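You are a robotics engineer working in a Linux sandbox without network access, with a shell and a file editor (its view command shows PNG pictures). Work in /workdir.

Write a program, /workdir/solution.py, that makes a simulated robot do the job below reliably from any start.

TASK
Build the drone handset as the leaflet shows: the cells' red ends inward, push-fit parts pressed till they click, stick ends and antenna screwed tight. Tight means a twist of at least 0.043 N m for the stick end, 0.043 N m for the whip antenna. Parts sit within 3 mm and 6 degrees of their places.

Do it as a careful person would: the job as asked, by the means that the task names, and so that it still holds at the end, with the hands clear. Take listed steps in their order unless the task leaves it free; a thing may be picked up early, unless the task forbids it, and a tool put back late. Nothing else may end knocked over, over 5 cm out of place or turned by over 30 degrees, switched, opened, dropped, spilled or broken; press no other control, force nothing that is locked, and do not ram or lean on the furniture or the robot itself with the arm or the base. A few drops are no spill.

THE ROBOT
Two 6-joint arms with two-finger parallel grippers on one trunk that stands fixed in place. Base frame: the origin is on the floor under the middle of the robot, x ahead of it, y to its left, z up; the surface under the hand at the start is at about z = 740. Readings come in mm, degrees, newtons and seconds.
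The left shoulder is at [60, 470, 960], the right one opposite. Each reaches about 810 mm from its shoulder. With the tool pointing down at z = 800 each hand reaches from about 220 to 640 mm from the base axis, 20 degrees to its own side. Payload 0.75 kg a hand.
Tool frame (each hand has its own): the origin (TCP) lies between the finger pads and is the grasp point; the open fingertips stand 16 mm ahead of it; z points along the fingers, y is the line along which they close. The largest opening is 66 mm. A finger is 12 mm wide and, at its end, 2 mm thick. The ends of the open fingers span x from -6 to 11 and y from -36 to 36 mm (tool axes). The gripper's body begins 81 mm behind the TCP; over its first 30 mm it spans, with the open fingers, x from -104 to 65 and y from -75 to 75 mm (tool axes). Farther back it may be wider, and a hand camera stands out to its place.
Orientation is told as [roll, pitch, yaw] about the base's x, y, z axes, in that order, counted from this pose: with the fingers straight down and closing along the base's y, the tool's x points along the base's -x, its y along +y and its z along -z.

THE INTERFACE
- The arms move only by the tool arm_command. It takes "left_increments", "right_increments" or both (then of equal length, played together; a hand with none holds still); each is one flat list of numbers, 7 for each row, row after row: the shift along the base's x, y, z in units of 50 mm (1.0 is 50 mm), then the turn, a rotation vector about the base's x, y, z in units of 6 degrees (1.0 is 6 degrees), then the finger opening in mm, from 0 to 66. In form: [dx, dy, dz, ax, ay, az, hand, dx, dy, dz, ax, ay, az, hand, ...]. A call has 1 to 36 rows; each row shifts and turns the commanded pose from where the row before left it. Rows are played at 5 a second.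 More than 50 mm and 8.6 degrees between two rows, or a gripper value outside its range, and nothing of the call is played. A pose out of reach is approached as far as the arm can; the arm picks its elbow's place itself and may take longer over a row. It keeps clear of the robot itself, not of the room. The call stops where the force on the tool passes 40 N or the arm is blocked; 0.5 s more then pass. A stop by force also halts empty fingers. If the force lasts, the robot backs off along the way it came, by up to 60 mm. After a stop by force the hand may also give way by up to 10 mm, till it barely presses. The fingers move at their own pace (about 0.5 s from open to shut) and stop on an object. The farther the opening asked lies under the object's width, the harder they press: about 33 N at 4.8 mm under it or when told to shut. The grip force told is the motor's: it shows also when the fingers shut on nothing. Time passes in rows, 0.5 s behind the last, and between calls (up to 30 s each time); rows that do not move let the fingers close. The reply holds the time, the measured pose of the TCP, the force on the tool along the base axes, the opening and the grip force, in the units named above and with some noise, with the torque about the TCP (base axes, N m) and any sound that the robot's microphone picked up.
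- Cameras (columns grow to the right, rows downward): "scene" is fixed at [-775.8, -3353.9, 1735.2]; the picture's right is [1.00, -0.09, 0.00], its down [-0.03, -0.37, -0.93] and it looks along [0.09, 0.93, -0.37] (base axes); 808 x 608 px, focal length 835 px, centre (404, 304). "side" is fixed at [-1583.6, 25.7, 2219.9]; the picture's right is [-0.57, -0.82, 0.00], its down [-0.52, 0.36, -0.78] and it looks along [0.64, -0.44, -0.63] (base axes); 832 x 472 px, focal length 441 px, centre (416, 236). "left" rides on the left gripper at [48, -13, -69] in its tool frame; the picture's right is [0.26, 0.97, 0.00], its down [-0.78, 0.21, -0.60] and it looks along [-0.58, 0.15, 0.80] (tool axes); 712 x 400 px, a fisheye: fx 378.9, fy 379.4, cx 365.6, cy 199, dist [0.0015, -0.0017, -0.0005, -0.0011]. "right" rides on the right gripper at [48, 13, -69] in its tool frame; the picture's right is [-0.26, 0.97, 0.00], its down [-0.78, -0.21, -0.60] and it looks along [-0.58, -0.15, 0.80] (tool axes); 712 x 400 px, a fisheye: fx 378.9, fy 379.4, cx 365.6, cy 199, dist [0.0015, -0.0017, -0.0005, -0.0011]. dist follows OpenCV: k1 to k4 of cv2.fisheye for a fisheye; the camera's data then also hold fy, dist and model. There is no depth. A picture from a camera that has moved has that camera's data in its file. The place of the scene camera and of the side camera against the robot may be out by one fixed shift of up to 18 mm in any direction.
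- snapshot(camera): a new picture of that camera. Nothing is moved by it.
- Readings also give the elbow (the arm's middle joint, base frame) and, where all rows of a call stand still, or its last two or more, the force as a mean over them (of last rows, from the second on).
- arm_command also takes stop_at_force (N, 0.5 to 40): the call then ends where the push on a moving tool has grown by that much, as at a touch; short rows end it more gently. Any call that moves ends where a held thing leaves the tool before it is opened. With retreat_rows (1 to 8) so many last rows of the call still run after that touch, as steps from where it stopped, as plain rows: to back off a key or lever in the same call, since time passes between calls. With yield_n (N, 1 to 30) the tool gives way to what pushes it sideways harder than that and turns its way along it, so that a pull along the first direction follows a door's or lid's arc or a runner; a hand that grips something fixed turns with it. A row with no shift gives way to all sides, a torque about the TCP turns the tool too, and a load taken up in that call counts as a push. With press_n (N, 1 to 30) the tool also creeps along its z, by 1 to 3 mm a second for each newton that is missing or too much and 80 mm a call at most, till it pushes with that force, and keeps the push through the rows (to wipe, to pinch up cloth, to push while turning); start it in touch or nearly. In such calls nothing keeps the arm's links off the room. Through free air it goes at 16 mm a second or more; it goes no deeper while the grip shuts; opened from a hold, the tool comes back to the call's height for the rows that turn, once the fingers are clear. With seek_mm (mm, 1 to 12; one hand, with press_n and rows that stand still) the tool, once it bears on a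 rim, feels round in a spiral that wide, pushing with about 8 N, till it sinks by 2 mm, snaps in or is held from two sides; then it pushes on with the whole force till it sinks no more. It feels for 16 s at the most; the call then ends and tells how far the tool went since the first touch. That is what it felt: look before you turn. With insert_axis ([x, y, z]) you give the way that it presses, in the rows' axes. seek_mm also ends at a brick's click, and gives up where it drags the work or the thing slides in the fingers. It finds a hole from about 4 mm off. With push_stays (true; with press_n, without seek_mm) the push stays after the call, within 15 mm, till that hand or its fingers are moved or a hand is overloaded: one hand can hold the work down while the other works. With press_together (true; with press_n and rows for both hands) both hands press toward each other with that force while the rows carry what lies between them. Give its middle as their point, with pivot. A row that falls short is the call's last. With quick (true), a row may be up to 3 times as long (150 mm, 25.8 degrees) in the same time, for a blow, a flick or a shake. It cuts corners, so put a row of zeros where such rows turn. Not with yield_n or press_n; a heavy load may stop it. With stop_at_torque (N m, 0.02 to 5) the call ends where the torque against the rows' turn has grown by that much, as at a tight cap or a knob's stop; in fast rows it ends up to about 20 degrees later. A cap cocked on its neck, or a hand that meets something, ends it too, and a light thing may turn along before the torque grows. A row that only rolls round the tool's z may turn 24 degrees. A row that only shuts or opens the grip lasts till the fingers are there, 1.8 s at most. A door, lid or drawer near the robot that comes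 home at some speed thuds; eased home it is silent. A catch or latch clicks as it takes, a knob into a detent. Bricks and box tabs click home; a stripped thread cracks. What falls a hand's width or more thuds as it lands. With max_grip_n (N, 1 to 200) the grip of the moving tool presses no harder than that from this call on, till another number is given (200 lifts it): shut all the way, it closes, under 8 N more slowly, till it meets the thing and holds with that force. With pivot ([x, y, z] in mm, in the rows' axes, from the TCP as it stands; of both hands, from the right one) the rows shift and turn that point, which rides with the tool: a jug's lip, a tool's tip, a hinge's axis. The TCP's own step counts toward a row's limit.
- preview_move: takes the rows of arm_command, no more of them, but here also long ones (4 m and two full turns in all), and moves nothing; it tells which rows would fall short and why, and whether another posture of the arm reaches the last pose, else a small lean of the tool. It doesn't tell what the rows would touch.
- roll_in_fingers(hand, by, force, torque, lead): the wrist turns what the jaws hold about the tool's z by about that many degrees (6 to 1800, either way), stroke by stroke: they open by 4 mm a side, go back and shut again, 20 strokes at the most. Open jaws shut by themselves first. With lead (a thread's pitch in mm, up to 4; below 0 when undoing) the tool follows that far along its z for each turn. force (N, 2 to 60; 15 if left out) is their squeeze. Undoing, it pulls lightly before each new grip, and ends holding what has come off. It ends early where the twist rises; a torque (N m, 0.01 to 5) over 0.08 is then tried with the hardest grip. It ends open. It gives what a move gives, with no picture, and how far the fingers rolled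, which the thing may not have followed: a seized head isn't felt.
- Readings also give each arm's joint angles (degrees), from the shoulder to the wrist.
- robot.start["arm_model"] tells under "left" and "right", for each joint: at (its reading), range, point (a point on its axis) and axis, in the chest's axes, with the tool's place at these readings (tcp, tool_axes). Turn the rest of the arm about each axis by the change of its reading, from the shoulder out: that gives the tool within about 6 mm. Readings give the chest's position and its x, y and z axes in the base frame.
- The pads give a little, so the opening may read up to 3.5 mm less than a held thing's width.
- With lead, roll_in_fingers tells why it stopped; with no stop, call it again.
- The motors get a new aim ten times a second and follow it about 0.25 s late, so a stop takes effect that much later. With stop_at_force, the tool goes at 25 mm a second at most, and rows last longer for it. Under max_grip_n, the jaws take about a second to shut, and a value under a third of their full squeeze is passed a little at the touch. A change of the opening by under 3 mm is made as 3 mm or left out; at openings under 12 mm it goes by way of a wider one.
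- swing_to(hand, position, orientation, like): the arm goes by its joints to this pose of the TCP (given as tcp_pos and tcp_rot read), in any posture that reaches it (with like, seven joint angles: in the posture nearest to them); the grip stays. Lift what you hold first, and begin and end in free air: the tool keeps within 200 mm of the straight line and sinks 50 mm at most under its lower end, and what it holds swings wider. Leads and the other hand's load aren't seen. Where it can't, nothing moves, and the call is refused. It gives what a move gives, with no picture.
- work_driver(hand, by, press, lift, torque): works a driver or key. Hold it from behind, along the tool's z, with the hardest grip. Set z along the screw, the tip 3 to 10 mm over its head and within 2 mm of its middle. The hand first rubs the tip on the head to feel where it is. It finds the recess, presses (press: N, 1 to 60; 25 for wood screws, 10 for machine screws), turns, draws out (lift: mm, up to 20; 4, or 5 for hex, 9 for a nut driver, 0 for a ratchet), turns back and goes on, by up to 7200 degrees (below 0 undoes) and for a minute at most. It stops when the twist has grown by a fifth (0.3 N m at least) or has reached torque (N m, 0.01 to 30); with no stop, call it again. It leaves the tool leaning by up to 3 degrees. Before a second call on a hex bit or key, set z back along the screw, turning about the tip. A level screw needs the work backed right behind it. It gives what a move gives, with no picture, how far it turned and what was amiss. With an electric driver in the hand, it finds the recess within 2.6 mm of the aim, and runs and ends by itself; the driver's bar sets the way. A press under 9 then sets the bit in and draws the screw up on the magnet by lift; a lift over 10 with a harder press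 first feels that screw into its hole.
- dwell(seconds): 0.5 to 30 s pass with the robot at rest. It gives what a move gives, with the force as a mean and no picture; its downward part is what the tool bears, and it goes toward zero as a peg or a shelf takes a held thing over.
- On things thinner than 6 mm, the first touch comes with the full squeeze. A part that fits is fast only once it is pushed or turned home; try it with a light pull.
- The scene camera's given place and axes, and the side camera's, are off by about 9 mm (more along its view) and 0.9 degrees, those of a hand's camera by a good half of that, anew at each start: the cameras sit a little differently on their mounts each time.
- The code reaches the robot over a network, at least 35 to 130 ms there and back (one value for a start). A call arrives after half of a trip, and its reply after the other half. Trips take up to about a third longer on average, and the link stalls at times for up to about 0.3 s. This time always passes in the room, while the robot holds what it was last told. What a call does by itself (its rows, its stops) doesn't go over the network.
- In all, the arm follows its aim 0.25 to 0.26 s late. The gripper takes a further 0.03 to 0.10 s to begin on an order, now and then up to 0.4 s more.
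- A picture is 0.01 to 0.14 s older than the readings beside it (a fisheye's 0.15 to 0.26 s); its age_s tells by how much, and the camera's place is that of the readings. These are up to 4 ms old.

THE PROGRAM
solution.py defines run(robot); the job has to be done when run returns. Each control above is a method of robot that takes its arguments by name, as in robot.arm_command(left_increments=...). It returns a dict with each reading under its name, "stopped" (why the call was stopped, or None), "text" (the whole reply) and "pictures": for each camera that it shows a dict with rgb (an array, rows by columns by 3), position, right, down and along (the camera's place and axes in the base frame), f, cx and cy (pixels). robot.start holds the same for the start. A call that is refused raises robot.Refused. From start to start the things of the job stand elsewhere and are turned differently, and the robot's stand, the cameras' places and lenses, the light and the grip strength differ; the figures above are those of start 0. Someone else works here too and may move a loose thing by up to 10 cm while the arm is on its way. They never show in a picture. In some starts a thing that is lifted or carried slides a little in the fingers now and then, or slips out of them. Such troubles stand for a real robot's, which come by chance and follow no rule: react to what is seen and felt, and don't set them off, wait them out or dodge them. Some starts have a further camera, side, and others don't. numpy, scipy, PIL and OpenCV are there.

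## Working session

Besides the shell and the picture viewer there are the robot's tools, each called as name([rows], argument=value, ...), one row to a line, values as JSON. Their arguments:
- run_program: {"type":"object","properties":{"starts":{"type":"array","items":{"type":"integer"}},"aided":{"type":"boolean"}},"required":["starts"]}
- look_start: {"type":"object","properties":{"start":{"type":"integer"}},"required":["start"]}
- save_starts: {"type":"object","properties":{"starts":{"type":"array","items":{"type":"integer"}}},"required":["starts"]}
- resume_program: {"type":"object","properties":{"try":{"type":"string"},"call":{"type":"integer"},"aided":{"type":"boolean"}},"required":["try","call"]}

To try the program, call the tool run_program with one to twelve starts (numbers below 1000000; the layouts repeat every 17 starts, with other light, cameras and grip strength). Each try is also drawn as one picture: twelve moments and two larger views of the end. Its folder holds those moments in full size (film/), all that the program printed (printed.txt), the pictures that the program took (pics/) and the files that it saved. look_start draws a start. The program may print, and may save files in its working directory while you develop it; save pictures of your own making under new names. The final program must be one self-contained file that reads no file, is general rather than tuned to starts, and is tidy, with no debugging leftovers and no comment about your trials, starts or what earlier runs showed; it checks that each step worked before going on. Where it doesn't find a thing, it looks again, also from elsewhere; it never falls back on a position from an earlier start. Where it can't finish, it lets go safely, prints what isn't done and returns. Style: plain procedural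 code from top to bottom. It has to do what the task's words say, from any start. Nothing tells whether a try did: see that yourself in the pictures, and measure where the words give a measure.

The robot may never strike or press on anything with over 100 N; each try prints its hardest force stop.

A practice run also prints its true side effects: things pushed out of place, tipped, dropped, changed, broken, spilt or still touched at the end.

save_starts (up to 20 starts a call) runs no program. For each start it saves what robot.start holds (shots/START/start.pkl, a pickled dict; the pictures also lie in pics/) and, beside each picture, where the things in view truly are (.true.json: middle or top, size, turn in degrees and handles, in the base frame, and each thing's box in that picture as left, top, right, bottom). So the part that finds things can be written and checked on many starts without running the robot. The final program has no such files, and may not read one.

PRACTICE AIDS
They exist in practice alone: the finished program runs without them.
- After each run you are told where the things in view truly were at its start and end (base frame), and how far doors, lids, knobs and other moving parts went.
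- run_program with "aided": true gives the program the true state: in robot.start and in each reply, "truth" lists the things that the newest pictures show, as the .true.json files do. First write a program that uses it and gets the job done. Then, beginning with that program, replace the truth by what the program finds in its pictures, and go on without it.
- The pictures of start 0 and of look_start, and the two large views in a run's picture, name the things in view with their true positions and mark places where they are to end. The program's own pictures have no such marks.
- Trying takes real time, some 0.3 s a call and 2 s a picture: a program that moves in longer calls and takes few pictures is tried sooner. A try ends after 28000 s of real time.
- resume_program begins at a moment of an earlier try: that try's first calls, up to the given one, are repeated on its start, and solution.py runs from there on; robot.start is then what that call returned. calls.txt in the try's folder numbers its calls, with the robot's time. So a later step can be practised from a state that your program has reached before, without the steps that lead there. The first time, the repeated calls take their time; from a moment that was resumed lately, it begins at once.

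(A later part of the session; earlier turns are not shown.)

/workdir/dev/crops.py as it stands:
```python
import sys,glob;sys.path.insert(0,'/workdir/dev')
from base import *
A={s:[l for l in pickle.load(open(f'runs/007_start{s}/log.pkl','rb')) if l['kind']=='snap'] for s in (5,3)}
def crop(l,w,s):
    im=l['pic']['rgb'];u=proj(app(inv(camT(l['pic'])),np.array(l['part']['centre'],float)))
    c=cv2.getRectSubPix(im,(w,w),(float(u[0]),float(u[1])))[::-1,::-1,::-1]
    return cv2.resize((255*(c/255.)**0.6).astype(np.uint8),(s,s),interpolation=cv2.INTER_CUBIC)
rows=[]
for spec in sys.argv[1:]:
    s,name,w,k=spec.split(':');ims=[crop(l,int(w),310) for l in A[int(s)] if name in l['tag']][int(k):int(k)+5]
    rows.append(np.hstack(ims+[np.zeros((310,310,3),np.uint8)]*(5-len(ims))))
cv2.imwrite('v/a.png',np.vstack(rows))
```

```bash
cd /workdir; python3 dev/crops.py 5:knob:110:0 3:knob:110:0 3:'round cell':260:0 5:antenna:260:0
```

```text
(no output)
```

View /workdir/v/a.png

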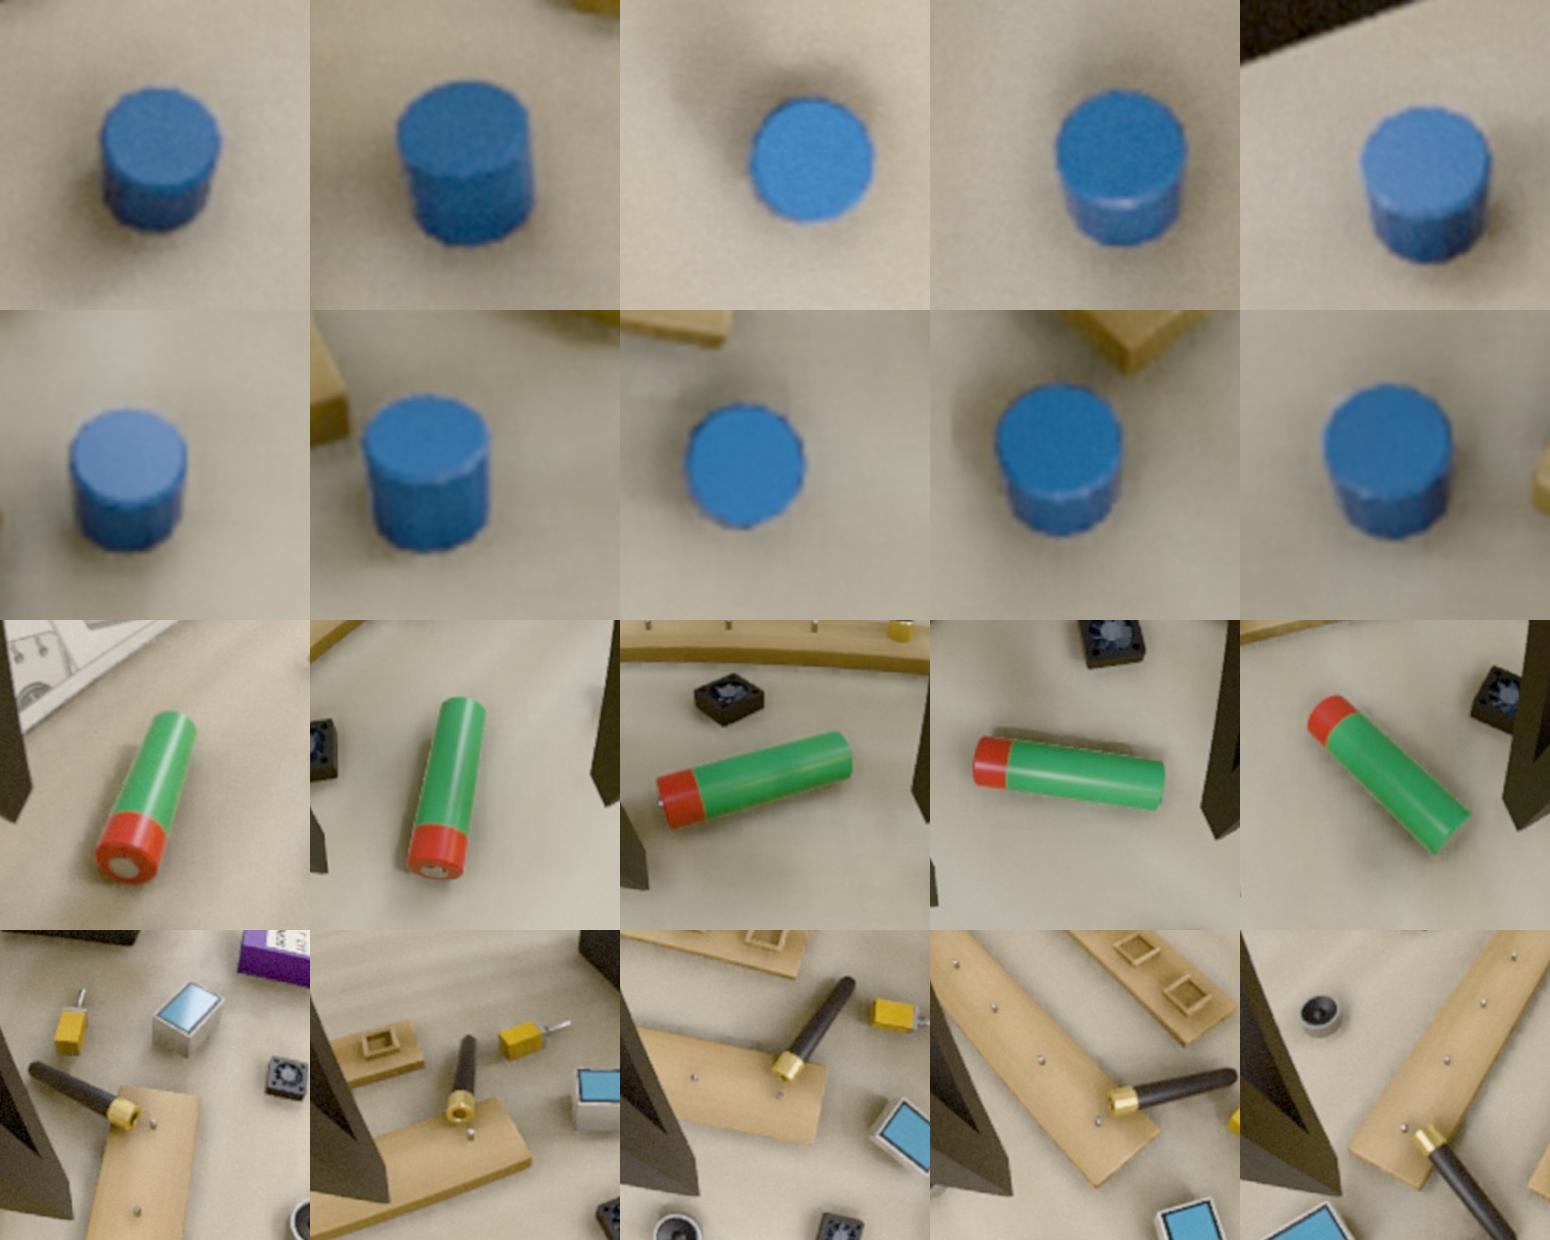

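```bash
cd /workdir; python3 dev/crops.py 3:front:400:0 5:front:400:0 3:gimbal:200:0 3:gimbal:200:5; python3 - <<'E'
import sys;sys.path.insert(0,'dev')
from base import *
L=[l for l in pickle.load(open('runs/007_start3/log.pkl','rb')) if l['kind']=='snap' and l['tag'].startswith('gap')]
for l in L: print(l['h'],l['tag'],l['r'][l['h']+'_finger_gap'])
ims=[(255*(l['pic']['rgb'][::-1,::-1,::-1]/255.)**.6).astype(np.uint8) for l in L[:6]]
cv2.imwrite('v/b.png',np.vstack([np.hstack(ims[i:i+2]) for i in (0,2,4)]))
E
```

```text
left gap66 66.0
left gap45 45.1
left gap25 25.1
left gap12 12.1
left gap0 0.0
left gap66 66.0
right gap66 66.0
right gap45 45.1
right gap25 25.1
right gap12 12.1
right gap0 0.0
right gap66 66.0
```

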